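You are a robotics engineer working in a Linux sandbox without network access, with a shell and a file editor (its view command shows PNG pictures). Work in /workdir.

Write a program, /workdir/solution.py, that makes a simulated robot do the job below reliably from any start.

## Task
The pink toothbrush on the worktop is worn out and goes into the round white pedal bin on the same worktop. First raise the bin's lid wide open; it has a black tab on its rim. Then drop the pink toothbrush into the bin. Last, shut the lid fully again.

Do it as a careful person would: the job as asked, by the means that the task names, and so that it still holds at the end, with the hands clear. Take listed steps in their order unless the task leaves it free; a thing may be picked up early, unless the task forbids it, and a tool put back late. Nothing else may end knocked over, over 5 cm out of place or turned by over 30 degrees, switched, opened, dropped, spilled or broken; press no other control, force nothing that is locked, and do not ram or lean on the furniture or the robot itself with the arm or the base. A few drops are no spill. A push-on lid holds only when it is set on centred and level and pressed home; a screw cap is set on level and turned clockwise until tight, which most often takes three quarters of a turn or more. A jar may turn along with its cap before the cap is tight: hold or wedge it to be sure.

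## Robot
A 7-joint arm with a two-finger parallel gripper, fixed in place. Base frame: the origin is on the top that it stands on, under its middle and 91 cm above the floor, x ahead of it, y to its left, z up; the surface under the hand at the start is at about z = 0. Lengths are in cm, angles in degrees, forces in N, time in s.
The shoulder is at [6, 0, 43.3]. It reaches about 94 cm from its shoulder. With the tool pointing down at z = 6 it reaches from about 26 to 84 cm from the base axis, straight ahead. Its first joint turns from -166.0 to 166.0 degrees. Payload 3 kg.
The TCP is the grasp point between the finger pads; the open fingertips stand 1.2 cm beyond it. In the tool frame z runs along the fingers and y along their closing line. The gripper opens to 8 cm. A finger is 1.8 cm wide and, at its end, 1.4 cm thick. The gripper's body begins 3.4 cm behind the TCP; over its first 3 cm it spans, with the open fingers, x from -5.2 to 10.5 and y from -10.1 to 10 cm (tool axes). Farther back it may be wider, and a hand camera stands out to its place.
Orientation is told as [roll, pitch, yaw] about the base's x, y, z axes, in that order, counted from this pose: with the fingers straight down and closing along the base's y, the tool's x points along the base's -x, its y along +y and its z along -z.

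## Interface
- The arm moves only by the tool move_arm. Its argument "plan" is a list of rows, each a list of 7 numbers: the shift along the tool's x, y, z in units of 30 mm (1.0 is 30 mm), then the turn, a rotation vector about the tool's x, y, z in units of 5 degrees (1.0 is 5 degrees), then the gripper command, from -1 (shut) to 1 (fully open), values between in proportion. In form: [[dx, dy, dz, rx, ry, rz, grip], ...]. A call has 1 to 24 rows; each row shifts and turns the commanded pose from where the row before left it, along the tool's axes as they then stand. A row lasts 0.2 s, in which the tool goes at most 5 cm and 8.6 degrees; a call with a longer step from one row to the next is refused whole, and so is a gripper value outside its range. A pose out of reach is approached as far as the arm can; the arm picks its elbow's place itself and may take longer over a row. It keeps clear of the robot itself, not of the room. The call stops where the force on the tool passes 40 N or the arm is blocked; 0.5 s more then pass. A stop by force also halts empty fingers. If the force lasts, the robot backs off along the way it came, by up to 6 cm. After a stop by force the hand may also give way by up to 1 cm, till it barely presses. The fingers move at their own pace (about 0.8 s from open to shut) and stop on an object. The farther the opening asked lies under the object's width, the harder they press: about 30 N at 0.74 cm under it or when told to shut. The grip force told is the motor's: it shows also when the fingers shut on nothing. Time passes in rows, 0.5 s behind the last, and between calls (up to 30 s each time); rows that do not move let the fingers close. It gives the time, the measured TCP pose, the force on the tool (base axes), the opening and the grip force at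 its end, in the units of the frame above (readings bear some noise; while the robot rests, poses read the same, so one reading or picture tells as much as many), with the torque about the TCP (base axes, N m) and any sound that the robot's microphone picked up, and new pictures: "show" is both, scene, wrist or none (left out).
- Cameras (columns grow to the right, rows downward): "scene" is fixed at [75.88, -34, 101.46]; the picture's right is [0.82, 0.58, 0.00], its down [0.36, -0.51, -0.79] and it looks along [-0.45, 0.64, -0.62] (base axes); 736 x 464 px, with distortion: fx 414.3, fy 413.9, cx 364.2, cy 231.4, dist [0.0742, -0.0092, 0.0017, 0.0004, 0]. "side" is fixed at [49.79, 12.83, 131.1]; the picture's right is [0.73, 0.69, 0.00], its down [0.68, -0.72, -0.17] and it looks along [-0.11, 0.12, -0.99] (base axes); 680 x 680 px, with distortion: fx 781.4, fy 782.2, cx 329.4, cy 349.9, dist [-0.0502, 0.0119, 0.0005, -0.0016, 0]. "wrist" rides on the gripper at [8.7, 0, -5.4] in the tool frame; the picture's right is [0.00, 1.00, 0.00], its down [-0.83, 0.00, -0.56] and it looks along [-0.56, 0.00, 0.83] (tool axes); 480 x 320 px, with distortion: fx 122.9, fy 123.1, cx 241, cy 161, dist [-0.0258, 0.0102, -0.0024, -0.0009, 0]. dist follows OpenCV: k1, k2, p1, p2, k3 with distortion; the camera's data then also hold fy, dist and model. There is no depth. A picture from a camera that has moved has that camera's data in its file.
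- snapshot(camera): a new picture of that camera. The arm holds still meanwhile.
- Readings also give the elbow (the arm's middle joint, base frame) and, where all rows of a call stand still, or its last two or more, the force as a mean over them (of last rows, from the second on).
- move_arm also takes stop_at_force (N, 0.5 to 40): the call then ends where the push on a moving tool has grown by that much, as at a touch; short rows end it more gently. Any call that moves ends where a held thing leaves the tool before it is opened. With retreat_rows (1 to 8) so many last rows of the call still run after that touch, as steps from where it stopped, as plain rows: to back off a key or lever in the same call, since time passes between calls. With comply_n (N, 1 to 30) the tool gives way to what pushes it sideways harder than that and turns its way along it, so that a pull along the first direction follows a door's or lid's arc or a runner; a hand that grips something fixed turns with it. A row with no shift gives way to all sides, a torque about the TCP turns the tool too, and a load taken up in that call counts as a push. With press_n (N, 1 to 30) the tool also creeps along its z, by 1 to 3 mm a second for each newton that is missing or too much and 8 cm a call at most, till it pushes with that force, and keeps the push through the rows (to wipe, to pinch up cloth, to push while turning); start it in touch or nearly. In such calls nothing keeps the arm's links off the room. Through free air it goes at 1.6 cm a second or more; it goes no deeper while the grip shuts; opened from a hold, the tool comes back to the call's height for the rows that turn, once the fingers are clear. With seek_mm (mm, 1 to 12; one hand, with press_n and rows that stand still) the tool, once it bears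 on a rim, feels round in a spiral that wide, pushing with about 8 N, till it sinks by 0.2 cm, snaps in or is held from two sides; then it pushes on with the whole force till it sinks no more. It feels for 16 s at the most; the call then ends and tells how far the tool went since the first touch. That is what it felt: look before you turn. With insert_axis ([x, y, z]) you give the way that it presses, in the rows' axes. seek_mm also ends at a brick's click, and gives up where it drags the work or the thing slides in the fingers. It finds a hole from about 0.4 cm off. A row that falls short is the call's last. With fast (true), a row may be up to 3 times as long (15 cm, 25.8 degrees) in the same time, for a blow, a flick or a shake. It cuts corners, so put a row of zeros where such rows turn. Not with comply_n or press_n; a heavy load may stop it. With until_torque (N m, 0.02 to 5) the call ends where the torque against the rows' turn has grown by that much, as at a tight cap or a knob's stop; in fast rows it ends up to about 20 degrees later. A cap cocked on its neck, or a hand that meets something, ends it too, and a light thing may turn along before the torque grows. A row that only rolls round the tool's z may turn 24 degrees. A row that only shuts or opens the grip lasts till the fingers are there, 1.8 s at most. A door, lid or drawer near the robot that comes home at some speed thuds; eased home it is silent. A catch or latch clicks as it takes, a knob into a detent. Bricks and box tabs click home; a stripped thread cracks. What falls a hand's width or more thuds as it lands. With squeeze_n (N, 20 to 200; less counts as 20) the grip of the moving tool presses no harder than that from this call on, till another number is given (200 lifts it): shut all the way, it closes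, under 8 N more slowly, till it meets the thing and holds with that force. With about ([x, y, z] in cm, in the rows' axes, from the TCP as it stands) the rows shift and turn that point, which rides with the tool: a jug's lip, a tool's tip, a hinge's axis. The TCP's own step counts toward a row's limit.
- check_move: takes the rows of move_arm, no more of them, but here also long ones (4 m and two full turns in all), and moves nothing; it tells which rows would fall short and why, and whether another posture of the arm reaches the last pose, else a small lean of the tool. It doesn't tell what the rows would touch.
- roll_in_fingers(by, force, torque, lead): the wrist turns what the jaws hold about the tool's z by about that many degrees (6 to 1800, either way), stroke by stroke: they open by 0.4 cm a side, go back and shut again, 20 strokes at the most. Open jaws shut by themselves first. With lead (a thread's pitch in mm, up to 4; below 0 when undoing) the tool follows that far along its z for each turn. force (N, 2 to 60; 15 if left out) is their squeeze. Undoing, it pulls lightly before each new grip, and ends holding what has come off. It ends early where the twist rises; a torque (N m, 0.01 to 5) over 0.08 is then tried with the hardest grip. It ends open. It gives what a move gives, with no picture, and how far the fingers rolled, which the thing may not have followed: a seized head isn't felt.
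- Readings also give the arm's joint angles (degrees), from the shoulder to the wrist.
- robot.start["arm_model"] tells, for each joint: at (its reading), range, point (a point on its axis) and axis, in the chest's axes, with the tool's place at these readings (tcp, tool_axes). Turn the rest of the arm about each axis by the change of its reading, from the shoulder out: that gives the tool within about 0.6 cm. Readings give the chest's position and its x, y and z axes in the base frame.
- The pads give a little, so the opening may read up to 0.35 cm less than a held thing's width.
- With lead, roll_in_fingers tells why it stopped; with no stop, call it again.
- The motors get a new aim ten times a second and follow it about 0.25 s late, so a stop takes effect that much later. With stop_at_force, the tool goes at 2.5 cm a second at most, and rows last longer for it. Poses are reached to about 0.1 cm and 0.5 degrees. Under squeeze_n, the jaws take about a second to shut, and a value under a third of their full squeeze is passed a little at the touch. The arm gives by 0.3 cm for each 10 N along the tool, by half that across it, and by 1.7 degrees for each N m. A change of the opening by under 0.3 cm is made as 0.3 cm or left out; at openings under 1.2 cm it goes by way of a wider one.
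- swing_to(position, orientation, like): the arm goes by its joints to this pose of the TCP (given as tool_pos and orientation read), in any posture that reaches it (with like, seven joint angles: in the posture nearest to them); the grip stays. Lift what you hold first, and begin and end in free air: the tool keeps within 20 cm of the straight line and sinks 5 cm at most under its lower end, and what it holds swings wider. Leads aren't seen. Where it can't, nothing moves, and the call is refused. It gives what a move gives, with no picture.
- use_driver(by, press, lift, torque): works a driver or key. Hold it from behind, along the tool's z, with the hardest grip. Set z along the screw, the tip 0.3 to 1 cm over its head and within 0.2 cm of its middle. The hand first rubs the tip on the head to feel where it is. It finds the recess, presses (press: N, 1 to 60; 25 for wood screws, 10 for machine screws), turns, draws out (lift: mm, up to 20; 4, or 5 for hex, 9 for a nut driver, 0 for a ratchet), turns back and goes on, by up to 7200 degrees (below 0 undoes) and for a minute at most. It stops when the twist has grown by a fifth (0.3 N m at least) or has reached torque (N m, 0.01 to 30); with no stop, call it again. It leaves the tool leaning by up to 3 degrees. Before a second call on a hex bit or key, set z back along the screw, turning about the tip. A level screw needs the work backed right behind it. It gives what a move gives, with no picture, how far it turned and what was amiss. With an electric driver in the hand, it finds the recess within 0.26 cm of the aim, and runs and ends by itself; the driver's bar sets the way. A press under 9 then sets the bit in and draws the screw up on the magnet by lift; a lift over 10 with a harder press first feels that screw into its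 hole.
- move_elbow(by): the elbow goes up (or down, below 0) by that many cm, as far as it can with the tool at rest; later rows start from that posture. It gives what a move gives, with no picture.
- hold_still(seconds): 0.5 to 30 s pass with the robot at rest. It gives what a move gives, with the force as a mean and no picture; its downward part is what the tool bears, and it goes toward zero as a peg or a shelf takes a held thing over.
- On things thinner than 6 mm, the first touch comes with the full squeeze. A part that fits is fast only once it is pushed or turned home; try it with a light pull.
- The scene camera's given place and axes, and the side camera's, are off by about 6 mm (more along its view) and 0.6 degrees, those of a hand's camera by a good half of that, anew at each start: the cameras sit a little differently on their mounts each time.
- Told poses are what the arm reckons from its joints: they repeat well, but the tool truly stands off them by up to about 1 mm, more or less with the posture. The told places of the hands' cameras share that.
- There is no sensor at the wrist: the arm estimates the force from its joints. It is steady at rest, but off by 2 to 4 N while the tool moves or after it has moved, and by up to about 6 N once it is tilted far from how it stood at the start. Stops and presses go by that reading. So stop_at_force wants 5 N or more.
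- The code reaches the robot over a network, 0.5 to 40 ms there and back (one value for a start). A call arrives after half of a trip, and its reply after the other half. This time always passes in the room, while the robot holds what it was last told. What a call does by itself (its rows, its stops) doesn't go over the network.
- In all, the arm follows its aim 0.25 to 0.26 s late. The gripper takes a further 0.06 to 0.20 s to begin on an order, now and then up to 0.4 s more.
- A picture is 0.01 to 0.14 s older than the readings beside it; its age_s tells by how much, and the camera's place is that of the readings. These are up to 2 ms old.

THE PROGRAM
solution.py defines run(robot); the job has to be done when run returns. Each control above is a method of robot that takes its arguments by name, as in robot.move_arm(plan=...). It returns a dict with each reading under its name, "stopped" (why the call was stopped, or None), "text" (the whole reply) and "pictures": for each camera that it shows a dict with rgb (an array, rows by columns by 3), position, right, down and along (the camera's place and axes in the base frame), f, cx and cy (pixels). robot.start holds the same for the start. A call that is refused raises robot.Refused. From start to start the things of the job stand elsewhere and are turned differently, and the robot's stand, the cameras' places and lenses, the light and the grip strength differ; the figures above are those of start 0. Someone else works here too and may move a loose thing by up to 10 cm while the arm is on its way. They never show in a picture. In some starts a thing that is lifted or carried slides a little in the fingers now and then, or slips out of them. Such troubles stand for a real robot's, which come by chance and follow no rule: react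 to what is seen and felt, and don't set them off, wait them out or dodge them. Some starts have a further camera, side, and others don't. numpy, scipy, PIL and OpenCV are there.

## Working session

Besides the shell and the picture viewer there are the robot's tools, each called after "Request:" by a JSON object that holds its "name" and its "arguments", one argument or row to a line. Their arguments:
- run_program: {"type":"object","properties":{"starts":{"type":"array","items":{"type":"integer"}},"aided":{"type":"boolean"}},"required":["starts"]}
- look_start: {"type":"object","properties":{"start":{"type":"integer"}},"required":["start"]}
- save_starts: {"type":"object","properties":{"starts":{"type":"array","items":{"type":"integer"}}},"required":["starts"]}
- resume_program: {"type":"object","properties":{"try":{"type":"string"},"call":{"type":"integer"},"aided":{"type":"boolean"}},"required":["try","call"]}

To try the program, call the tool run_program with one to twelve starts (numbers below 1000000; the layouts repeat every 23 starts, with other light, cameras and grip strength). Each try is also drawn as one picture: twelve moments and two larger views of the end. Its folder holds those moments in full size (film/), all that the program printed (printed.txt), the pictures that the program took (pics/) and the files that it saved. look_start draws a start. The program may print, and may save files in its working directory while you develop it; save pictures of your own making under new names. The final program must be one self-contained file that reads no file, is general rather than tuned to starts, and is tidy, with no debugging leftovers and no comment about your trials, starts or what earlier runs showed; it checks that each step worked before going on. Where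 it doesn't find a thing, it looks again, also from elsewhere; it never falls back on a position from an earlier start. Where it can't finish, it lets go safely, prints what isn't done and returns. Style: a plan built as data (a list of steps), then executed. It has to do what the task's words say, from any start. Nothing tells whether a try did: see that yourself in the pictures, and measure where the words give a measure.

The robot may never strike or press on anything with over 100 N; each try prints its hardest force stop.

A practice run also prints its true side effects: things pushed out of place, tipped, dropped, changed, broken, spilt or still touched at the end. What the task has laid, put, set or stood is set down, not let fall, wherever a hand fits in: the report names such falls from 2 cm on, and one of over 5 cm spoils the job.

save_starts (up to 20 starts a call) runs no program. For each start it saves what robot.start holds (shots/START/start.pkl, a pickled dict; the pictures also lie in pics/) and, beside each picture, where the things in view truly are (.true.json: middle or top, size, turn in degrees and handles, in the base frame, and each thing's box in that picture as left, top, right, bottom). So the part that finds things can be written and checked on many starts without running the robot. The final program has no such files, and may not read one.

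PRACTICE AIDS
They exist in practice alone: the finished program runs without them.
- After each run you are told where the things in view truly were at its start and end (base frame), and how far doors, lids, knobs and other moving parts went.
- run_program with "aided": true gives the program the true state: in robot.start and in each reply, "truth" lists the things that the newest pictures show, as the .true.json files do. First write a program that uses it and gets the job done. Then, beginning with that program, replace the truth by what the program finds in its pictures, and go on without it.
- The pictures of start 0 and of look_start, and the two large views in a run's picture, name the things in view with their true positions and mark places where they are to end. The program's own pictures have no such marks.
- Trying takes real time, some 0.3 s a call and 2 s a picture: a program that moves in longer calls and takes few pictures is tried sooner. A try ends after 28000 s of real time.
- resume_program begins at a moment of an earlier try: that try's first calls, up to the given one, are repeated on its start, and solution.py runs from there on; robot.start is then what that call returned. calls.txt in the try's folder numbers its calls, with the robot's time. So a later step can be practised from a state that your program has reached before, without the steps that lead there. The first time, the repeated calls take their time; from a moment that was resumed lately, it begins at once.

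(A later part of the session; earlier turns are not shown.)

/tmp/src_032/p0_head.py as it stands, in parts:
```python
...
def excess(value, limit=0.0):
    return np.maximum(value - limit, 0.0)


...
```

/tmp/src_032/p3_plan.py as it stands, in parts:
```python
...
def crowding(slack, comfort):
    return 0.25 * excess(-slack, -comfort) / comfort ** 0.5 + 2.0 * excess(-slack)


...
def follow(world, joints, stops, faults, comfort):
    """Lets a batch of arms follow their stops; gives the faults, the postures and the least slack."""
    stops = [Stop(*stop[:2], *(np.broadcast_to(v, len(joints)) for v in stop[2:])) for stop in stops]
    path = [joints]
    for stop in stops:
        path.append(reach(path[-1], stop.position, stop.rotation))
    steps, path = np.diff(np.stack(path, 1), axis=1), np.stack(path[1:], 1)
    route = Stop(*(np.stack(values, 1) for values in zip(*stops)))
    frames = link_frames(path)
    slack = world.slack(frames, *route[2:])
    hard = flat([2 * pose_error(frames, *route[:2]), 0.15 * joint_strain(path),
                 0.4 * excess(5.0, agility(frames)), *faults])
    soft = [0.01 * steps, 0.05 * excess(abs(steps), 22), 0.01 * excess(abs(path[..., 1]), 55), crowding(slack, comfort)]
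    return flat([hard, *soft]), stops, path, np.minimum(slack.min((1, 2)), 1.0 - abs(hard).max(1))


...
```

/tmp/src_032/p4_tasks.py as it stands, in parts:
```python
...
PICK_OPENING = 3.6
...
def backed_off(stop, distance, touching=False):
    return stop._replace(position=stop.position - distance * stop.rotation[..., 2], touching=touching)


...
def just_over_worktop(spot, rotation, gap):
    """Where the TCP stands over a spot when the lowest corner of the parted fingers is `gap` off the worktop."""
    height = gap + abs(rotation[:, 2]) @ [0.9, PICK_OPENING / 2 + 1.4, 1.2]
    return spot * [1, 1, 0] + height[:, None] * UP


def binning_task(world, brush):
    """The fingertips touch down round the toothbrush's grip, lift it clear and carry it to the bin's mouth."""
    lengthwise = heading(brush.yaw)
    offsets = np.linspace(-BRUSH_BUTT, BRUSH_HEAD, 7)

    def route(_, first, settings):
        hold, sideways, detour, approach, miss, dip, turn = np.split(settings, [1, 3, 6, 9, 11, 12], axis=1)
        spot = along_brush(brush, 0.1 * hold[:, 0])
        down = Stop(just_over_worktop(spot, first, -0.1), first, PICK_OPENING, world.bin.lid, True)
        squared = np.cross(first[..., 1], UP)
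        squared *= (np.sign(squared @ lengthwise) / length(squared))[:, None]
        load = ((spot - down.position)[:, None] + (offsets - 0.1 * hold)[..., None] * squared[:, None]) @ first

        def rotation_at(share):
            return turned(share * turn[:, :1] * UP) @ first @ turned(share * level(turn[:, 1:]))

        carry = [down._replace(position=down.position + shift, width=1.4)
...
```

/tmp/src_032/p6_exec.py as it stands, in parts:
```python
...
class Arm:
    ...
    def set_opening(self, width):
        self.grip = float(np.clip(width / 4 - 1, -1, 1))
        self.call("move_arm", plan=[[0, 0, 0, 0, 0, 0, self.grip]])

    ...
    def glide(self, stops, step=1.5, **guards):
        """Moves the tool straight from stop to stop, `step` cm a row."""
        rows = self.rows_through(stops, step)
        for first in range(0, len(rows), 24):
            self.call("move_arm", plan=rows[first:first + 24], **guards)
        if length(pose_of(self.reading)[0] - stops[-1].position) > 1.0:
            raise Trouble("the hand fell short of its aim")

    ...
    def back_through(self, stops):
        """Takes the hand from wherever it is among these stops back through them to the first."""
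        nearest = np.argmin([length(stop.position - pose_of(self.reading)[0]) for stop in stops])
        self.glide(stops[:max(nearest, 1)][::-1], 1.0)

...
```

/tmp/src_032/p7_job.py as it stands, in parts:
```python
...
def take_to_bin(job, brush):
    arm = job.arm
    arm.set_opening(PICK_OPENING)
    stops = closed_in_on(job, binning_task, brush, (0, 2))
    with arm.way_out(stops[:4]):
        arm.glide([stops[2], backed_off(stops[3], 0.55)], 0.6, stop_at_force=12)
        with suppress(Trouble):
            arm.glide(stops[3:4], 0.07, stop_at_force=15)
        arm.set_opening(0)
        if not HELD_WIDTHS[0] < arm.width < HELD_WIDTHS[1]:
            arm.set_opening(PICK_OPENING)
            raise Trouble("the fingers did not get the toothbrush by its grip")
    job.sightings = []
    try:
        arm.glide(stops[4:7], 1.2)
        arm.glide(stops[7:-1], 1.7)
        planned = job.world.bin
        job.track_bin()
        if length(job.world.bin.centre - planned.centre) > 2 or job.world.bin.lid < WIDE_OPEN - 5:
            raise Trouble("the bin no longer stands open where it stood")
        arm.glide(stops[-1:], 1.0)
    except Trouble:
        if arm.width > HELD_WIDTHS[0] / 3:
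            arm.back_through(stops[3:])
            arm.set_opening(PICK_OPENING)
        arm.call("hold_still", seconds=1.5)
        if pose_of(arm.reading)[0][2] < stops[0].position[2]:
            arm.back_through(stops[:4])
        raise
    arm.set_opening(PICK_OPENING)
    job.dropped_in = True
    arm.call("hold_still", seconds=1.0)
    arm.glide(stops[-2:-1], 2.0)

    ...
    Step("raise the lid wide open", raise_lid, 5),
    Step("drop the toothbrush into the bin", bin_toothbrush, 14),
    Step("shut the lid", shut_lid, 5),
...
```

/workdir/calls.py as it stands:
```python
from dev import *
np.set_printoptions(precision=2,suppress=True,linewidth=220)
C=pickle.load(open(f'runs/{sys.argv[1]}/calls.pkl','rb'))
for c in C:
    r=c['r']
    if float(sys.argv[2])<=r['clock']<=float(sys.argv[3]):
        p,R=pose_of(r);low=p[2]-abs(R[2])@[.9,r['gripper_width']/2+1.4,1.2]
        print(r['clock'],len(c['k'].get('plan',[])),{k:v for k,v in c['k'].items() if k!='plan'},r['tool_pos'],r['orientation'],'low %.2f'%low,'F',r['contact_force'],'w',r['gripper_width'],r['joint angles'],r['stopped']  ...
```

```bash
cd /workdir; sed -n 8,45p runs/032_start259/out.txt | cut -c1-250; python calls.py 032_start259 125 143 | cut -c1-260; grep -n "move_arm" runs/032_start259/calls.txt | sed -n 1,3p
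```

```text
  74 final 91.0
  77      #9 [] [2.5, 1.1, -0.1] w 0.0 [33.26, -13.25, 54.75] t 26.7
 131 plan opening way 0.47 slack 0.10 cost 3.59 [ 46. -39.  27. 165. 155. -24. -61.] [-31.  27.   1.   3.  11.  -4. -26.]
 145 track 1 (41.9 19.9 182.1 0.0) like 0.71 3
 147   refit slack 0.09 cost 3.69
 183 track 4 (42.2 19.6 182.1 89.3) like 0.77 1
 186   sight 5 (array([  9.3, -20.9]), '345 pink 0.26 head 0.208 d 125')
 187   sight 6 (array([  9.2, -20.8]), '353 pink 0.24 head 0.195 d 141')
 188   sight 7 None
 189      #40 [] [-1.9, 0.4, 2.7] w 3.61 [46.24, 20.88, 61.55] t 84.5
 287 plan_task RAISED there is no room for the hand 98s 84.5 [46.24, 20.88, 61.55] [77.5, -20.3, -47.8] 3.61 [-1.9, 0.4, 2.7]
 292      #41 [] [-2.2, 0.0, 2.7] w 3.61 [46.24, 20.88, 61.55] t 106.2
 305 plan raking way 1.00 slack -0.08 cost 1.44 [-20.  45. -51. 146.  57.  61. -26.] [22. 20. 13.]
 312   sight 8 (array([  9.5, -20.5]), '345 pink 0.30 head 0.225 d 18')
 313   refit slack -0.05 cost 1.36
 316 call RAISED a move was stopped (stopped in row 12: the force on the tool passed its limit at 40 N (the readings are from after the stop); the commanded pose is now the measured one) 1s 134.9 [14.66, -20.52, 1.78] [-2.4, 33.0, -105.5] 3.61 [-0.6,
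 317 PRINT drop the toothbrush into the bin: a move was stopped (stopped in row 12: the force on the tool passed its limit at 40 N (the readings are from after the stop); the commanded pose is now the measured one)
 338 track 11 (42.1 19.6 182.2 89.6) like 0.00 1
 340   sight 12 None
 342   sight 13 (array([ 11.7, -17.9]), '355 pink 0.26 head 0.000 d 140')
 343   sight 14 (array([ 10.8, -18. ]), '356 pink 0.29 head 0.237 d 18')
 343      #65 [] [-1.2, 0.8, 0.5] w 3.61 [13.99, -23.77, 8.93] t 142.1
 393 plan_task RAISED there is no room for the hand 50s 142.1 [13.99, -23.77, 8.93] [-1.8, 33.1, -105.6] 3.61 [-1.2, 0.8, 0.5]
 399      #66 [] [-1.2, 0.8, 0.3] w 3.61 [13.99, -23.77, 8.93] t 163.2
 401 plan raking way 1.00 slack 0.47 cost 0.78 [ -6.  45. -51. 154.  63.  62. -28.] [21. 23.  2.]
 407   sight 15 (array([ 10.9, -18. ]), '356 pink 0.33 head 0.181 d 18')
 407   refit slack 0.47 cost 0.77
 412 PRINT drop the toothbrush into the bin: there is no room for the hand
 418 track 18 (42.0 19.7 182.1 89.7) like 0.00 1
 419   sight 19 None
 421   sight 20 (array([ 10.6, -21.8]), '358 pink 0.27 head 0.153 d 141')
 421   sight 21 (array([ 10.8, -21.9]), '357 pink 0.30 head 0.227 d 18')
 421      #86 [] [-0.4, 0.9, 1.2] w 3.61 [13.12, -25.05, 8.49] t 190.2
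 438 plan binning way 0.89 slack 0.00 cost 2.22 [  35.  -53. -117.  157.  -85.   68. -164.] [ 12.  36.   7.  30.  -2.  -3.  10.   1.  11.  -4.  -0.  30. -12.   4.  10.]
 453   sight 22 (array([ 10.7, -22. ]), '356 pink 0.28 head 0.247 d 18')
 454   refit slack 0.08 cost 2.01
 456   sight 23 (array([ 10.4, -22.1]), '355 pink 0.32 head 0.150 d 13')
 457   refit slack 0.11 cost 2.01
125.6 1 {} [10.68, -27.29, 8.74] [-2.3, 34.4, -101.7] low 7.14 F [-0.6, 0.0, 1.8] w 3.61 [-20.4, 44.6, -50.9, 146.4, 57.0, 60.3, -25.8] 
126.3 1 {} [10.58, -27.27, 8.76] [-2.4, 34.4, -101.2] low 7.15 F [-1.2, 0.5, 2.2] w 3.61 [-20.4, 44.7, -50.9, 146.4, 56.7, 60.2, -26.1] 
129.6 7 {'stop_at_force': 12} [11.19, -23.72, 3.76] [-1.7, 33.6, -105.7] low 2.18 F [0.2, -0.2, 0.8] w 3.61 [-24.3, 49.9, -41.4, 147.4, 70.2, 56.0, -30.0] 
132.1 10 {'stop_at_force': 10} [11.2, -23.75, 1.86] [-2.1, 33.0, -105.9] low 0.27 F [0.7, 0.7, 1.9] w 3.61 [-26.0, 52.8, -38.6, 145.4, 72.9, 54.8, -31.1] 
136.7 6 {} [13.99, -23.77, 8.96] [-1.8, 33.1, -105.6] low 7.38 F [-1.2, 0.8, 0.4] w 3.61 [-16.7, 37.9, -48.1, 152.6, 61.6, 55.2, -20.8] 
142.1 1 {} [13.99, -23.77, 8.93] [-1.8, 33.1, -105.6] low 7.35 F [-1.2, 0.8, 0.5] w 3.61 [-16.7, 37.9, -48.1, 152.6, 61.6, 55.2, -20.8] 
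1:1 6.7 s move_arm
2:2 8.0 s move_arm
3:3 9.3 s move_arm
```

```bash
cd /workdir; python - <<'E'
import re
def sub(f,a,b):
    s=open(f).read();assert s.count(a)==1,(f,a,s.count(a));open(f,'w').write(s.replace(a,b))
sub('src/p4_tasks.py','just_over_worktop(spot, first, -0.1)','just_over_worktop(spot, first, 0.07)')
sub('src/p4_tasks.py','The fingertips touch down round the toothbrush\'s grip, lift it clear and carry it to the bin\'s mouth.','The fingers come down astride the toothbrush\'s grip, lift it clear and carry it to the bin\'s mouth.')
sub('src/p7_job.py','backed_off(stops[3], 0.55)','backed_off(stops[3], 0.35)')
sub('src/p7_job.py','''            arm.glide(stops[3:4], 0.07, stop_at_force=15)
        arm.set_opening(0)
''','''            arm.glide(stops[3:4], 0.07, stop_at_force=8)
        with suppress(Trouble):
            arm.set_opening(0)
''')
sub('src/p7_job.py','''            arm.back_through(stops[3:])
            arm.set_opening(PICK_OPENING)
''','''            with suppress(Trouble):
                arm.back_through(stops[3:])
            arm.set_opening(PICK_OPENING)
''')
sub('src/p7_job.py','bin_toothbrush, 14)','bin_toothbrush, 20)')
sub('src/p3_plan.py','''    soft = [0.01 * steps, 0.05 * excess(abs(steps), 22), 0.01 * excess(abs(path[..., 1]), 55), crowding(slack, comfort)]
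''','''    soft = [0.01 * steps, 0.05 * excess(abs(steps), 22), 0.01 * excess(abs(path[..., 1]), 55),
            crowding(slack, comfort)]
''')
E
cat src/p5a_view.py src/p5b_bin.py src/p5c_top.py; cat build.py
```

```text
# ---------------------------------------------------------------- pictures

# A convex piece: its bounds along x, y and z; with a radius it is round, and narrows upward by its taper.
Piece = namedtuple("Piece", "dark x y z radius taper", defaults=(None, 0.0))
DARK, LIGHT = True, False


def drum(dark, radius, z, taper=0.0):
    return Piece(dark, None, None, z, radius, taper)


def depth_to(piece, origin, rays):
    """How far along each ray it meets a piece, or infinity. Origin and rays have their coordinate first."""
    with np.errstate(divide="ignore", invalid="ignore"):
        spans = [[(bound - start) / ray for bound in bounds]
                 for start, ray, bounds in zip(origin, rays, (piece.x, piece.y, piece.z)) if bounds]
        if piece.radius:
            square = rays[0] ** 2 + rays[1] ** 2
            middle = -(origin[0] * rays[0] + origin[1] * rays[1] + piece.taper / 2 * rays[2]) / square
            outside = origin[0] ** 2 + origin[1] ** 2 + piece.taper * origin[2] - piece.radius ** 2
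            half = np.sqrt(middle ** 2 - outside / square)
            spans.append((middle - half, middle + half))
    enter = reduce(np.maximum, [np.minimum(*span) for span in spans])
    leave = reduce(np.minimum, [np.maximum(*span) for span in spans])
    return np.where((enter < leave) & (enter > 0), enter, np.float32(np.inf))


def cast(groups):
    """Which rays first meet a dark piece and which a light one; a group is pieces, an origin and rays."""
    depths = [np.inf, np.inf]
    for pieces, origin, rays in groups:
        origin, rays = (np.ascontiguousarray(part, np.float32) for part in (origin, rays))
        for piece in pieces:
            depths[piece.dark] = np.minimum(depths[piece.dark], depth_to(piece, origin, rays))
    return depths[1] < depths[0], depths[0] < depths[1]


def dark_edges(grey):
    """Up to 1 on the dark side of a strong edge, down to -1 on its light side, and 0 far from one."""
    grey = cv2.GaussianBlur(grey, (0, 0), 0.6)
    window = cv2.getStructuringElement(cv2.MORPH_ELLIPSE, (11, 11))
    high, low = cv2.dilate(grey, window) + 2, cv2.erode(grey, window) + 2
    strength = np.clip((1 - low / high - 0.25) / 0.25, 0, 1)
    low = np.maximum(low, 0.2 * high)
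    return strength * np.clip(4 * (low + 0.42 * (high - low) - grey - 2) / (high - low + 1), -1, 1)


class View:
    """A picture freed of its lens distortion, with the direction in which each pixel looks."""

    def __init__(self, picture, reading, shift=0.0):
        self.origin = np.array(picture["position"], float) + shift
        self.axes = np.array([picture[name] for name in ("right", "down", "along")], float)
        self.focal = np.array([picture["f"], picture.get("fy", picture["f"])])
        self.middle = np.array([picture["cx"], picture["cy"]])
        self.size = np.array(picture["rgb"].shape[1::-1])
        lens = np.r_[np.c_[np.diag(self.focal), self.middle], [[0, 0, 1]]]
        source = cv2.initUndistortRectifyMap(lens, np.array(picture.get("dist", [0.0] * 5)), None, lens,
                                             self.size.tolist(), cv2.CV_32FC2)[0]
        self.rgb = cv2.remap(picture["rgb"], source, None, cv2.INTER_CUBIC,
                             borderMode=cv2.BORDER_REPLICATE).astype(np.float32)
        self.grey = self.rgb.mean(2)
        self.edges = dark_edges(self.grey)
        pixels = np.dstack(np.meshgrid(*map(np.arange, self.size)))
        rays = ((pixels - self.middle) / self.focal) @ self.axes[:2] + self.axes[2]
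        self.rays = (rays / length(rays)[..., None]).astype(np.float32)
        self.free = ((source > 0) & (source < self.size - 1)).all(-1) & ~self.covered_by_robot(reading)

    def within(self, centre, radius):
        """The pixels that a ball covers."""
        distance = length(centre - self.origin)
        limit = np.sqrt(1 - (radius / distance) ** 2) if distance > radius else -1.0
        return self.rays @ ((centre - self.origin) / distance).astype(np.float32) > limit

    def covered_by_robot(self, reading):
        centres = ball_centres(link_frames(np.array(reading["joint angles"], float)), reading["gripper_width"])
        balls = [self.within(centre, radius + 0.3 + 0.008 * length(centre - self.origin))
                 for centre, radius in zip(centres, BALLS[:, 4]) if length(centre - self.origin) > radius + 3]
        plate = Piece(DARK, *zip(PLATE_MIDDLE - PLATE_HALF - 1, PLATE_MIDDLE + PLATE_HALF + 1))
        return np.any(balls, 0) | np.isfinite(depth_to(plate, self.origin, np.moveaxis(self.rays, -1, 0)))

    def sample(self, image, points):
        """The image's values where points appear; not a number where they are out of the picture."""
        local = (points - self.origin) @ self.axes.T
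        pixels = local[..., :2] / np.maximum(local[..., 2:], 1e-6) * self.focal + self.middle
        return ndimage.map_coordinates(image, np.moveaxis(pixels[..., ::-1], -1, 0), np.float32, 1, cval=np.nan)

    def evidence(self, region, count):
        """Some of a region's rays that pass near an edge, and how much each speaks for a dark piece."""
        chosen = np.flatnonzero(region & (abs(self.edges) > 0.15))
        share = max(len(chosen) / count, 1.0)
        chosen = RANDOM.permutation(chosen)[:count]
        return self.rays.reshape(-1, 3)[chosen], share * self.edges.ravel()[chosen]


def climb(score, guess, spread, rounds=10, count=60):
    """A random search that closes in on the values with the best score; gives them and that score."""
    guess, shape = np.array(guess, float), np.diag(spread)
    for _ in range(rounds):
        tries = np.r_[[guess], guess + RANDOM.normal(size=(count, len(guess))) @ shape]
        scores = score(tries)
        best = tries[np.argsort(-scores)[:count // 6]]
        guess, gathered = best[0], best - best.mean(0)
        sizes, directions = np.linalg.eigh(0.3 * shape.T @ shape + 0.7 * gathered.T @ gathered / len(best))
        shape = (directions * np.sqrt(excess(sizes))).T
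    return guess, scores.max()


def hand_camera_error(readings):
    """How far the hand camera sits from its told place, in the tool's axes, as the dark finger pads show."""
    shots = []
    for reading in readings:
        view, (position, rotation) = View(reading["pictures"]["wrist"], reading), pose_of(reading)
        half = reading["gripper_width"] / 2
        pads = [Piece(DARK, PAD_X, (side * half, side * (half + PAD_THICKNESS)), PAD_Z) for side in (-1, 1)]
        near = [view.within(position + side * (half + 0.4) * rotation[:, 1], 2.4) for side in (-1, 1)]
        rays, weights = view.evidence(np.any(near, 0), 3000)
        shots.append((pads, (view.origin - position) @ rotation, rays @ rotation, weights))

    def score(errors):
        return sum(cast([(pads, (origin + errors).T[..., None], rays.T)])[0] @ weights
                   for pads, origin, rays, weights in shots) - 30 * (errors ** 2).sum(1)

    return climb(score, np.zeros(3), [0.3] * 3, 12, 150)[0]


# ---------------------------------------------------------------- finding the bin

FOOT_RING, TOP_RING = drum(DARK, 12.52, (0.0, 2.55)), drum(DARK, 12.22, (33.7, 34.6))
BODY_PIECES = (FOOT_RING, TOP_RING,
               drum(LIGHT, 12.2, (2.55, 34.7)),  # wall
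               drum(DARK, 11.8, (34.0, 34.72)),  # mouth
               Piece(DARK, (12.0, 17.4), (-4.6, 4.6), (3.5, 3.8)),  # pedal
               Piece(DARK, (-12.58, -11.0), (-3.45, 3.45), (31.9, 35.72)))  # hinge
LID_PIECES = (drum(LIGHT, 12.43, (-0.15, 0.88)),  # rim
              drum(LIGHT, 14.1, (0.88, 3.9), 51.0),  # dome
              Piece(DARK, (11.0, 14.3), (-3.55, 3.55), (0.22, 0.62)))  # tab


def cast_at_bins(bins, origin, rays):
    """Which rays meet dark and which light parts of each bin, given as rows of x, y, yaw and lid angle."""
    body = turned(bins[:, 2:3] * UP)
    lid = body @ turned(bins[:, 3:] * [0, -1, 0])
    foot = level(bins[:, :2])
    lid_middle = foot + body @ [-BIN_RADIUS, 0, HINGE_HEIGHT] + BIN_RADIUS * lid[..., 0]
    return cast([(pieces, np.einsum("bi,bij->jb", origin - middle, axes)[..., None],
                  axes.astype(np.float32).transpose(2, 0, 1) @ rays.T)
                 for pieces, middle, axes in ((BODY_PIECES, foot, body), (LID_PIECES, lid_middle, lid))])


def bin_outline(view, bin_):
    """The pixels of a view that show the bin's dark parts, and those that show its light ones."""
    masks = cast_at_bins(np.array([astuple(bin_)]), view.origin, view.rays.reshape(-1, 3))
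    return [mask.reshape(view.grey.shape) for mask in masks]


def likeness(views, bin_):
    """The share of the dark edges that such a bin would show which the views do show."""
    found = expected = 0.0
    for view in views:
        edges = dark_edges(np.where(bin_outline(view, bin_)[0], 50, 160).astype(np.float32))
        edges = excess(edges) * view.free
        found, expected = found + (edges * view.edges).sum(), expected + (edges ** 2).sum()
    return found / (expected + 20)


def bin_score(views, bin_):
    """A function that tells how well bins near this one match the views, their cameras shifted or not."""
    balls = [(bin_.centre + 2 * UP, 22), (bin_.centre + 34 * UP, 20)]
    balls += [(bin_.on_lid([TAB_END, 0, 0], angle), 12) for angle in (30, 60, 88)]
    evidence = [view.evidence(view.free & np.any([view.within(*ball) for ball in balls], 0), 2500) for view in views]
    return lambda bins, shifts=0.0: sum(cast_at_bins(bins, view.origin + shifts, rays)[0] @ weights
                                        for view, (rays, weights) in zip(views, evidence))


def fixed_camera_error(view, bin_):
    """The shift that brings a fixed camera's view in line with where the hand camera found the bin."""
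    score, known = bin_score([view], bin_), np.array([astuple(bin_)])
    climbs = [climb(lambda shifts: score(known, shifts) - 5 * (shifts ** 2).sum(1), np.zeros(3), [size] * 3, 14, 150)
              for size in (1.2, 2.0, 3.0)]
    return max(climbs, key=lambda found: found[1])[0]


def fit_bin(views, guess, spread, count=60):
    """The bin that matches the views best, within about `spread` (x, y, yaw, lid angle) of a guess."""
    score, start, spread = bin_score(views, guess), np.array(astuple(guess)), np.array(spread, float)

    def plausible(bins):
        return score(bins) - 3 * (((bins - start) / (spread + 1e-9)) ** 2).sum(1)

    scan = start + np.outer(np.linspace(-5, 5, 41), spread * [0, 0, 0, 1])
    climbs = [climb(plausible, first, spread, 12, count) for first in (start, scan[plausible(scan).argmax()])]
    x, y, yaw, lid = max(climbs, key=lambda found: found[1])[0]
    return Bin(x, y, yaw, float(np.clip(lid, 0, LID_RANGE)))


def best_match(views, bins):
    return bins[bin_score(views, bins[0])(np.array([astuple(bin_) for bin_ in bins])).argmax()]


def with_best_yaw(views, bin_):
    """The bin fitted anew from the likeliest directions in which its tab might point."""
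    bin_ = fit_bin(views, bin_, (0.8, 0.8, 0, 0))
    yaws = np.arange(0.0, 360.0, 4.0)
    scores = bin_score(views, bin_)(np.array([astuple(replace(bin_, yaw=yaw)) for yaw in yaws]))
    peaks = np.flatnonzero(scores == ndimage.maximum_filter1d(scores, 11, mode="wrap"))
    best = yaws[peaks[np.argsort(-scores[peaks])[:2]]]
    guesses = [replace(bin_, yaw=yaw) for yaw in (*best, best[0] + 180)]
    return best_match(views, [fit_bin(views, guess, (0.6, 0.6, 5, 0)) for guess in guesses])


def find_bin(views):
    """The shut bin, found by the thin dark rings round its foot and its top; None if there is none."""
    centres = level(np.mgrid[-85:86, -85:86].reshape(2, -1).T)
    centres = centres[(length(centres) > 25) & (length(centres) < 85)]
    support = np.zeros(len(centres))
    for view in views:
        lines = cv2.morphologyEx(np.log(view.grey + 8), cv2.MORPH_BLACKHAT, np.ones((9, 9)))
        lines = cv2.dilate(np.clip(lines - 0.1, 0, 0.4) * view.free, np.ones((3, 3)))
        facing = np.degrees(np.arctan2(*(view.origin - centres).T[1::-1]))
        arc = heading(facing[:, None] + np.linspace(-70, 70, 15))
        rings = [np.nan_to_num(view.sample(lines, centres[:, None] + ring.radius * arc + np.mean(ring.z) * UP)).mean(1)
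                 for ring in (FOOT_RING, TOP_RING)]
        support += np.sqrt((rings[0] + 0.02) * (rings[1] + 0.02))
    found = []
    for _ in range(3):
        centre = centres[support.argmax()]
        support[length(centres - centre) < 6] = 0
        bin_ = with_best_yaw(views, Bin(*centre[:2], 0.0))
        # Every camera is a little off, so the view that fits best counts as much as all of them together.
        found.append(((likeness(views, bin_) + max(likeness([view], bin_) for view in views)) / 2, bin_))
        if found[-1][0] > 0.5:
            break
    rating, bin_ = max(found, key=lambda candidate: candidate[0])
    return bin_ if rating > 0.3 else None


def moved_bin(views, known):
    """The bin after it or its lid may have moved, sought ever farther afield; None if it is not found."""
    for spread in ((2, 2, 4, 3), (7, 7, 20, 3)):
        bin_ = best_match(views, [fit_bin(views, replace(known, lid=lid), spread, 120) for lid in {known.lid, 0, 88}])
        scan = [replace(bin_, lid=lid) for lid in np.arange(0.0, LID_RANGE)]
        bin_ = fit_bin(views, best_match(views, scan), (0.5, 0.5, 2, 1.5))
        if likeness(views, bin_) > 0.45:
            return bin_
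    return find_bin(views)


# ---------------------------------------------------------------- finding the worktop and what lies on it

def unhidden(view, bin_):
    """The pixels of a view in which neither the robot nor the bin is in the way."""
    return view.free & ~ndimage.binary_dilation(np.any(bin_outline(view, bin_), 0), iterations=3)


def level_grid(middle, half, cell, height):
    """Points on a level square; the first index runs along x and the second along y."""
    steps = np.arange(-half, half + cell / 2, cell)
    return np.dstack([*np.meshgrid(middle[0] + steps, middle[1] + steps, indexing="ij"),
                      np.full((len(steps),) * 2, height)])


def brightness_steps(view, bin_):
    """Where the picture, laid flat at the worktop's height, changes in brightness, and how fast."""
    grid = level_grid(bin_.centre / 2, 75, 0.5, 0.0)
    light = view.sample(np.where(unhidden(view, bin_), np.log(view.grey + 8), np.nan), grid)
    slopes = 2 * np.dstack([ndimage.gaussian_filter(light, 1.2, order, truncate=3) for order in ((1, 0), (0, 1))])
    marked = length(slopes) > 0.012
    return grid[marked], level(slopes[marked])


def find_worktop(views, bin_):
    """How well the worktop shows, and where it is: it is lighter than what lies beyond its front edge
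    and its free end, and a dark crease runs along the wall."""
    points, slopes = (np.concatenate(part) for part in zip(*(brightness_steps(view, bin_) for view in views)))

    def rises(toward, offsets, chosen):
        """About what length of edge grows lighter in this direction at each of the offsets."""
        rise = excess(slopes[chosen] @ toward, 3 * abs(slopes[chosen] @ np.cross(toward, UP)))
        votes = np.histogram(points[chosen] @ toward, 1000, (-125, 125), weights=rise / (rise + 0.04))[0]
        return np.interp(offsets, np.arange(1000) / 4 - 124.875, ndimage.gaussian_filter1d(votes, 2.5))

    def rated(angle):
        back, hand = heading(angle), 1 if bin_.centre @ heading(angle - 90) > 0 else -1
        along = heading(angle - 90 * hand)
        walls, ends = np.arange(24, 60, 0.25), bin_.centre @ along + np.arange(8, 45, 0.25)
        near = points @ along > -10
        crease = np.sqrt(rises(-back, 1 - walls, near) * rises(back, walls + 1, near))
        wall_votes = ((rises(back, walls - WORKTOP_DEPTH, slice(None)) + 1.5 * crease)
                      * (abs(walls - bin_.centre @ back - 30) < 20))
        wall = walls[wall_votes.argmax()]
        end_votes = rises(-along, -ends, abs(points @ back - wall + WORKTOP_DEPTH / 2) < WORKTOP_DEPTH / 2)
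        return (wall_votes.max() + 0.5 * end_votes.max(),
                Worktop(angle, hand, wall - WORKTOP_DEPTH, ends[end_votes.argmax()]))

    rough = max(map(rated, np.arange(0.0, 360.0, 1.5)), key=lambda found: found[0])[1]
    return max(map(rated, rough.angle + np.arange(-1.5, 1.6, 0.25)), key=lambda found: found[0])


def tints(view):
    """How much redder and how much bluer than green each pixel is, the picture's colour cast taken out."""
    logs = np.log(cv2.GaussianBlur(view.rgb, (0, 0), 0.7) + 15)
    chroma = logs[..., ::2] - logs[..., 1:2]
    usual = np.median(chroma[view.grey > np.median(view.grey)], 0)
    return np.moveaxis(chroma - usual * np.minimum(view.grey / 60, 1)[..., None], -1, 0)


def pinkness(view):
    red, blue = tints(view)
    return excess(red, 1.2 * abs(blue - 0.28 * red))


# The toothbrush as one view shows it: how pink it is, how sure the side of its head, and how far the camera.
Sighting = namedtuple("Sighting", "brush pink head distance")


def sight_brush(view, world):
    """The pink grip lying on the worktop, with the side on which the neck and bristles show; or None."""
    clear = unhidden(view, world.bin)
    pink = np.where(clear, pinkness(view), np.nan)
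    grid = level_grid(world.bin.centre / 2, 60, 0.3, BRUSH_THICKNESS * 0.7)
    flat_pink = np.nan_to_num(view.sample(pink, grid)) * world.top.holds(grid)
    standing_out = ndimage.gaussian_filter(flat_pink, 3) - ndimage.gaussian_filter(flat_pink, 12)
    around = length(grid - grid.reshape(-1, 3)[standing_out.argmax()]) < 7
    weights = excess(flat_pink[around], 0.4 * flat_pink[around].max())
    if np.count_nonzero(weights) < 20:
        return None
    middle = np.average(grid[around], 0, weights)
    spreads, directions = np.linalg.eigh(np.cov(grid[around, :2].T, aweights=weights))
    yaw = np.degrees(np.arctan2(*directions[::-1, 1]))

    along, across = np.arange(-16, 16.01, 0.1), np.arange(-2.4, 2.41, 0.15)
    strip = middle + along[:, None, None] * heading(yaw) + across[:, None] * heading(yaw + 90)
    profile = view.sample(pink, strip[:, abs(across) < 0.4]).mean(1)
    strength = np.percentile(np.nan_to_num(profile[abs(along) < GRIP_LENGTH / 2]), 70)
    if strength < 0.08 or spreads[1] < 2.5 * spreads[0]:
        return None
    votes = np.nan_to_num(np.minimum(profile / strength, 1) - 0.5)
    shift = along[ndimage.uniform_filter1d(votes, int(10 * GRIP_LENGTH)).argmax()]

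    light = ndimage.gaussian_filter(np.log(np.nan_to_num(view.sample(view.grey, strip)) + 8), (4, 0.5))
    ridge = (ndimage.grey_closing(light, (1, 17)) - ndimage.grey_opening(light, (1, 17)))[:, abs(across) < 1].max(1)
    shown = ndimage.binary_erosion(view.sample(1.0 * clear, strip).min(1) > 0.9, iterations=6)
    ridge = np.where(shown, np.minimum(ridge, 0.25), 0.05)
    head = ridge[abs(along - shift - 10) < 3].mean() - ridge[abs(along - shift + 10) < 3].mean()
    brush = Brush(middle + shift * heading(yaw), yaw if head > 0 else yaw + 180)
    return Sighting(brush, strength, abs(head), length(middle - view.origin))


def lies_in_bin(view, bin_):
    """Whether a view from above shows a pink streak on the bin's dark floor."""
    floor = level_grid(bin_.centre, 12, 0.4, 3.2)
    floor_pink = np.nan_to_num(view.sample(pinkness(view) * bin_outline(view, bin_)[0] * view.free, floor))
    streak = ndimage.gaussian_filter(floor_pink, 1.2) - ndimage.median_filter(floor_pink, 13)
    return np.sort(streak[length(floor - bin_.centre) < 12])[-15] > 0.08


def colour_patches(view):
    """The pixels that show something green, and those that show something orange."""
    red, blue = tints(view)
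    return (red < -0.13) & (blue < -0.09), (red > 0.06) & (blue < -0.15)


def patch_as_thing(view, patch, votes):
    """A colour patch as a low or a tall thing, by the height at which the other views agree with it best.

    A tall one is taken to carry a pump on top, which its colour doesn't show.
    """
    rays, heights = view.rays[patch], np.arange(1.0, 11.0, 0.5)
    points = view.origin + rays * ((heights[:, None] - view.origin[2]) / np.minimum(rays[:, 2], -0.01))[..., None]
    agreement = sum(np.nan_to_num(other.sample(vote, points)).mean(1) for other, vote in votes if other is not view)
    best = (agreement + 0.01 * heights).argmax()
    middle, sides, yaw = cv2.minAreaRect(points[best, :, :2].astype(np.float32))
    if not 3 < max(sides) < 20 or np.max(agreement) < -0.3:
        return None
    if heights[best] > 4:
        return Thing(np.r_[middle, 0], 0.0, 0.0, 4.6, 19.0)
    return Thing(np.r_[middle, 0], yaw + 90 * np.argmax(sides), np.ptp(sides) / 2, min(sides) / 2 + 0.3, 3.8)


def find_clutter(views, world):
    """The other things on the worktop, each as the first of the views shows it."""
    things, clear = [], [unhidden(view, world.bin) for view in views]
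    for masks in zip(*map(colour_patches, views)):
        votes = [(view, np.where(mask, 1.0, -0.5 * shown)) for view, mask, shown in zip(views, masks, clear)]
        for view, mask in zip(views, masks):
            labels, count = ndimage.label(ndimage.maximum_filter(mask, int(view.focal[0] / 22)))
            patches = [mask & (labels == label) for label in range(1, count + 1)]
            for thing in (patch_as_thing(view, patch, votes) for patch in patches if patch.sum() > 15):
                if (thing and world.top.holds(thing.middle)
                        and all(length(thing.middle - known.middle) > 7 for known in things)):
                    things.append(thing)
    return things
import sys,glob
def text(extra=()):
    return ''.join(open(f).read() for f in sorted(glob.glob('/workdir/src/p*.py')))+''.join(open(f).read() for f in extra)
if __name__=='__main__':
    open('/workdir/solution.py','w').write(text(sys.argv[1:]))
```

```bash
cd /workdir; python build.py dbg.py; python -c "import ast;ast.parse(open('solution.py').read())"
```

```text
(no output)
```

Request:
{"name": "run_program", "arguments": {
  "starts": [320,321,322,323,324,325,328,329,339,341,351,352]
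}}

```text
start 320: the program ran to its end; ended at 223 s after 129 calls; force stops 0; side effects: none; picture: runs/033_start320/film.png
truly, at the start (base frame, cm): pedal bin lid middle [48.8, 16.9, 36.3], turned to -0.0 degrees (shut 0.0, open 94.0); toothbrush middle [0.8, -20.8, 0.8], turned 45.0 degrees; pedal bin middle [48.8, 17.0, 17.3], turned 12.0 degrees
truly, at the end (base frame, cm): pedal bin lid middle [48.8, 16.9, 36.3], turned to -0.0 degrees (shut 0.0, open 94.0); pedal bin middle [48.7, 17.0, 17.3], turned 12.0 degrees
truly, parts that move: pedal bin lid turns from 0 (shut) to 94 (open) degrees: -0 at the start, -0 to 90.3 on the way, -0 at the end; pedal turns from 0 (shut) to 6 (open) degrees: -0 at the start, -0 to -0 on the way, -0 at the end; top sink unit drawer slides from 0 (shut) to 475 (open) mm: 0 at the start, 0 to 0 on the way, 0 at the end; second sink unit drawer slides from 0 (shut) to 475 (open) mm: 0 at the start, 0 to 0 on the way, 0 at the end; soap dispenser pump slides from 0 (shut) to 13 (open) mm: -0 at the start, -0 to -0 on the way, -0 at the end
drop the toothbrush into the bin: a move was stopped (stopped in row 11: the held thing left the tool; the commanded pose is now the measured one)
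Done: the toothbrush is in the bin and the lid is shut.

start 321: the program ran to its end; ended at 247 s after 136 calls; force stops 0; side effects: none; picture: runs/033_start321/film.png
truly, at the start (base frame, cm): pedal bin lid middle [35.1, -51.7, 36.3], turned to -0.0 degrees (shut 0.0, open 94.0); toothbrush middle [12.1, -21.8, 0.8], turned -169.0 degrees; pedal bin middle [35.2, -51.7, 17.3], turned -71.0 degrees
truly, at the end (base frame, cm): pedal bin lid middle [33.2, -51.4, 36.3], turned to -0.0 degrees (shut 0.0, open 94.0); pedal bin middle [33.3, -51.4, 17.3], turned -76.0 degrees
truly, parts that move: pedal bin lid turns from 0 (shut) to 94 (open) degrees: -0 at the start, -0 to 88.2 on the way, -0 at the end; pedal turns from 0 (shut) to 6 (open) degrees: -0 at the start, -0 to -0 on the way, -0 at the end; soap dispenser pump slides from 0 (shut) to 13 (open) mm: -0 at the start, -0 to -0 on the way, -0 at the end
drop the toothbrush into the bin: the toothbrush lies otherwise than it did
drop the toothbrush into the bin: a move was stopped (stopped in row 18: the force on the tool changed by as much as was asked; the commanded pose now lies on the row's line, as far along as the tool got)
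Done: the toothbrush is in the bin and the lid is shut.

start 322: the program ran to its end; ended at 174 s after 88 calls; force stops 0; side effects: none; picture: runs/033_start322/film.png
truly, at the start (base frame, cm): pedal bin lid middle [49.7, 28.1, 36.3], turned to -0.0 degrees (shut 0.0, open 94.0); toothbrush middle [27.3, 9.9, 0.8], turned -78.0 degrees; pedal bin middle [49.8, 28.1, 17.3], turned -85.0 degrees
truly, at the end (base frame, cm): pedal bin lid middle [49.7, 28.1, 36.3], turned to -0.0 degrees (shut 0.0, open 94.0); pedal bin middle [49.8, 28.1, 17.3], turned -85.0 degrees
truly, parts that move: pedal bin lid turns from 0 (shut) to 94 (open) degrees: -0 at the start, -0 to 90.2 on the way, -0 at the end; soap dispenser pump slides from 0 (shut) to 13 (open) mm: -0 at the start, -0 to -0 on the way, -0 at the end; pedal turns from 0 (shut) to 6 (open) degrees: -0 at the start, -0 to -0 on the way, -0 at the end; top sink unit drawer slides from 0 (shut) to 475 (open) mm: 0 at the start, 0 to 0 on the way, 0 at the end; second sink unit drawer slides from 0 (shut) to 475 (open) mm: 0 at the start, 0 to 0 on the way, 0 at the end; third sink unit drawer slides from 0 (shut) to 475 (open) mm: 0 at the start, 0 to 0 on the way, 0 at the end
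Done: the toothbrush is in the bin and the lid is shut.

start 323: the program ran to its end; ended at 224 s after 143 calls; force stops 0; side effects: none; picture: runs/033_start323/film.png
truly, at the start (base frame, cm): pedal bin lid middle [58.4, -16.3, 36.3], turned to -0.0 degrees (shut 0.0, open 94.0); toothbrush middle [33.2, -2.0, 0.8], turned 76.0 degrees; pedal bin middle [58.4, -16.4, 17.3], turned -161.0 degrees
truly, at the end (base frame, cm): pedal bin lid middle [58.4, -16.3, 36.3], turned to -0.0 degrees (shut 0.0, open 94.0); pedal bin middle [58.4, -16.4, 17.3], turned -161.0 degrees
truly, parts that move: pedal bin lid turns from 0 (shut) to 94 (open) degrees: -0 at the start, -0 to 91.6 on the way, -0 at the end; soap dispenser pump slides from 0 (shut) to 13 (open) mm: -0 at the start, -0 to -0 on the way, -0 at the end; pedal turns from 0 (shut) to 6 (open) degrees: -0 at the start, -0 to -0 on the way, -0 at the end
drop the toothbrush into the bin: the toothbrush is not to be seen in the bin
Done: the toothbrush is in the bin and the lid is shut.

start 324: the program ran to its end; ended at 186 s after 102 calls; force stops 0; side effects: none; picture: runs/033_start324/film.png
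truly, at the start (base frame, cm): pedal bin lid middle [33.7, -48.8, 36.3], turned to -0.0 degrees (shut 0.0, open 94.0); toothbrush middle [11.6, -19.1, 0.8], turned 168.0 degrees; pedal bin middle [33.6, -48.9, 17.3], turned 135.0 degrees
truly, at the end (base frame, cm): pedal bin lid middle [33.7, -48.8, 36.3], turned to -0.0 degrees (shut 0.0, open 94.0); pedal bin middle [33.6, -48.9, 17.3], turned 135.0 degrees
truly, parts that move: pedal bin lid turns from 0 (shut) to 94 (open) degrees: -0 at the start, -0 to 90.5 on the way, -0 at the end; soap dispenser pump slides from 0 (shut) to 13 (open) mm: -0 at the start, -0 to -0 on the way, -0 at the end; pedal turns from 0 (shut) to 6 (open) degrees: -0 at the start, -0 to -0 on the way, -0 at the end; top sink unit drawer slides from 0 (shut) to 475 (open) mm: 0 at the start, 0 to 0 on the way, 0 at the end; second sink unit drawer slides from 0 (shut) to 475 (open) mm: 0 at the start, 0 to 0 on the way, 0 at the end
Done: the toothbrush is in the bin and the lid is shut.

start 325: the program ran to its end; ended at 171 s after 92 calls; force stops 0; side effects: none; picture: runs/033_start325/film.png
truly, at the start (base frame, cm): pedal bin lid middle [53.0, -19.2, 36.3], turned to -0.0 degrees (shut 0.0, open 94.0); toothbrush middle [16.6, -16.1, 0.8], turned 163.0 degrees; pedal bin middle [53.1, -19.2, 17.3], turned -64.0 degrees
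truly, at the end (base frame, cm): pedal bin lid middle [52.7, -20.3, 36.3], turned to -0.0 degrees (shut 0.0, open 94.0); pedal bin middle [52.8, -20.3, 17.3], turned -60.0 degrees
truly, parts that move: pedal bin lid turns from 0 (shut) to 94 (open) degrees: -0 at the start, -0 to 88.2 on the way, -0 at the end; pedal turns from 0 (shut) to 6 (open) degrees: -0 at the start, -0 to -0 on the way, -0 at the end; soap dispenser pump slides from 0 (shut) to 13 (open) mm: -0 at the start, -0 to -0 on the way, -0 at the end
Done: the toothbrush is in the bin and the lid is shut.

start 328: the program ran to its end; ended at 295 s after 155 calls; force stops 0; side effects: none; picture: runs/033_start328/film.png
truly, at the start (base frame, cm): pedal bin lid middle [42.0, 19.7, 36.3], turned to -0.0 degrees (shut 0.0, open 94.0); toothbrush middle [13.0, -21.6, 0.8], turned -15.0 degrees; pedal bin middle [42.1, 19.7, 17.3], turned -88.0 degrees
truly, at the end (base frame, cm): pedal bin lid middle [42.2, 19.5, 36.3], turned to -0.0 degrees (shut 0.0, open 94.0); pedal bin middle [42.3, 19.5, 17.3], turned -87.0 degrees
truly, parts that move: pedal bin lid turns from 0 (shut) to 94 (open) degrees: -0 at the start, -0 to 89.7 on the way, -0 at the end; soap dispenser pump slides from 0 (shut) to 13 (open) mm: -0 at the start, -0 to -0 on the way, -0 at the end; pedal turns from 0 (shut) to 6 (open) degrees: -0 at the start, -0 to -0 on the way, -0 at the end; top sink unit drawer slides from 0 (shut) to 475 (open) mm: 0 at the start, 0 to 0 on the way, 0 at the end; second sink unit drawer slides from 0 (shut) to 475 (open) mm: 0 at the start, 0 to 0 on the way, 0 at the end
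shut the lid: a move was stopped (stopped in row 8: the force on the tool changed by as much as was asked; the commanded pose now lies on the row's line, as far along as the tool got)
Done: the toothbrush is in the bin and the lid is shut.

start 329: the program ran to its end; ended at 279 s after 144 calls; force stops 0; side effects: none; picture: runs/033_start329/film.png
truly, at the start (base frame, cm): pedal bin lid middle [17.0, -46.1, 36.3], turned to -0.0 degrees (shut 0.0, open 94.0); toothbrush middle [4.3, -25.9, 0.8], turned -178.0 degrees; pedal bin middle [17.1, -46.1, 17.3], turned -67.0 degrees
truly, at the end (base frame, cm): pedal bin lid middle [17.0, -46.4, 36.3], turned to -0.0 degrees (shut 0.0, open 94.0); pedal bin middle [17.1, -46.3, 17.3], turned -67.0 degrees
truly, parts that move: pedal bin lid turns from 0 (shut) to 94 (open) degrees: -0 at the start, -0 to 94 on the way, -0 at the end; pedal turns from 0 (shut) to 6 (open) degrees: -0 at the start, -0 to -0 on the way, -0 at the end; top sink unit drawer slides from 0 (shut) to 475 (open) mm: 0 at the start, 0 to 0 on the way, 0 at the end; soap dispenser pump slides from 0 (shut) to 13 (open) mm: -0 at the start, -0 to -0 on the way, -0 at the end
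drop the toothbrush into the bin: the toothbrush lies otherwise than it did
Done: the toothbrush is in the bin and the lid is shut.

start 339: the program ran to its end; ended at 175 s after 88 calls; force stops 0; side effects: none; picture: runs/033_start339/film.png
truly, at the start (base frame, cm): pedal bin lid middle [42.4, -22.4, 36.3], turned to -0.0 degrees (shut 0.0, open 94.0); toothbrush middle [4.2, -24.5, 0.8], turned -177.0 degrees; pedal bin middle [42.5, -22.3, 17.3], turned -40.0 degrees
truly, at the end (base frame, cm): pedal bin lid middle [42.0, -22.7, 36.3], turned to -0.0 degrees (shut 0.0, open 94.0); pedal bin middle [42.0, -22.6, 17.3], turned -41.0 degrees
truly, parts that move: pedal bin lid turns from 0 (shut) to 94 (open) degrees: -0 at the start, -0 to 88.1 on the way, -0 at the end; pedal turns from 0 (shut) to 6 (open) degrees: -0 at the start, -0 to -0 on the way, -0 at the end; soap dispenser pump slides from 0 (shut) to 13 (open) mm: -0 at the start, -0 to -0 on the way, -0 at the end; top sink unit drawer slides from 0 (shut) to 475 (open) mm: 0 at the start, 0 to 0 on the way, 0 at the end; third sink unit drawer slides from 0 (shut) to 475 (open) mm: 0 at the start, 0 to 0 on the way, 0 at the end
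Done: the toothbrush is in the bin and the lid is shut.

start 341: the program ran to its end; ended at 241 s after 126 calls; force stops 0; side effects: none; picture: runs/033_start341/film.png
truly, at the start (base frame, cm): pedal bin lid middle [54.7, -10.3, 36.3], turned to -0.0 degrees (shut 0.0, open 94.0); toothbrush middle [28.9, 1.6, 0.8], turned 95.0 degrees; pedal bin middle [54.8, -10.3, 17.3], turned -91.0 degrees
truly, at the end (base frame, cm): pedal bin lid middle [54.7, -10.3, 36.3], turned to -0.0 degrees (shut 0.0, open 94.0); pedal bin middle [54.8, -10.3, 17.3], turned -91.0 degrees
truly, parts that move: pedal bin lid turns from 0 (shut) to 94 (open) degrees: -0 at the start, -0 to 88.1 on the way, -0 at the end; pedal turns from 0 (shut) to 6 (open) degrees: -0 at the start, -0 to -0 on the way, -0 at the end; soap dispenser pump slides from 0 (shut) to 13 (open) mm: -0 at the start, -0 to -0 on the way, -0 at the end
drop the toothbrush into the bin: the toothbrush lies otherwise than it did
Done: the toothbrush is in the bin and the lid is shut.

start 351: the program ran to its end; ended at 249 s after 129 calls; force stops 0; side effects: none; picture: runs/033_start351/film.png
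truly, at the start (base frame, cm): pedal bin lid middle [42.0, 19.7, 36.3], turned to -0.0 degrees (shut 0.0, open 94.0); toothbrush middle [13.0, -21.6, 0.8], turned -15.0 degrees; pedal bin middle [42.1, 19.7, 17.3], turned -88.0 degrees
truly, at the end (base frame, cm): pedal bin lid middle [42.0, 19.7, 36.3], turned to -0.0 degrees (shut 0.0, open 94.0); pedal bin middle [42.1, 19.7, 17.3], turned -88.0 degrees
truly, parts that move: pedal bin lid turns from 0 (shut) to 94 (open) degrees: -0 at the start, -0 to 90.4 on the way, -0 at the end; soap dispenser pump slides from 0 (shut) to 13 (open) mm: -0 at the start, -0 to -0 on the way, -0 at the end; pedal turns from 0 (shut) to 6 (open) degrees: -0 at the start, -0 to -0 on the way, -0 at the end; top sink unit drawer slides from 0 (shut) to 475 (open) mm: 0 at the start, 0 to 0 on the way, 0 at the end; second sink unit drawer slides from 0 (shut) to 475 (open) mm: 0 at the start, 0 to 0 on the way, 0 at the end
Done: the toothbrush is in the bin and the lid is shut.

start 352: the program ran to its end; ended at 181 s after 95 calls; force stops 0; side effects: none; picture: runs/033_start352/film.png
truly, at the start (base frame, cm): pedal bin lid middle [17.0, -46.1, 36.3], turned to -0.0 degrees (shut 0.0, open 94.0); toothbrush middle [4.3, -25.9, 0.8], turned -178.0 degrees; pedal bin middle [17.1, -46.1, 17.3], turned -67.0 degrees
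truly, at the end (base frame, cm): pedal bin lid middle [17.0, -46.1, 36.3], turned to -0.0 degrees (shut 0.0, open 94.0); pedal bin middle [17.1, -46.1, 17.3], turned -67.0 degrees
truly, parts that move: pedal bin lid turns from 0 (shut) to 94 (open) degrees: -0 at the start, -0 to 90.1 on the way, -0 at the end; pedal turns from 0 (shut) to 6 (open) degrees: -0 at the start, -0 to -0 on the way, -0 at the end; soap dispenser pump slides from 0 (shut) to 13 (open) mm: -0 at the start, -0 to -0 on the way, -0 at the end
Done: the toothbrush is in the bin and the lid is shut.
```

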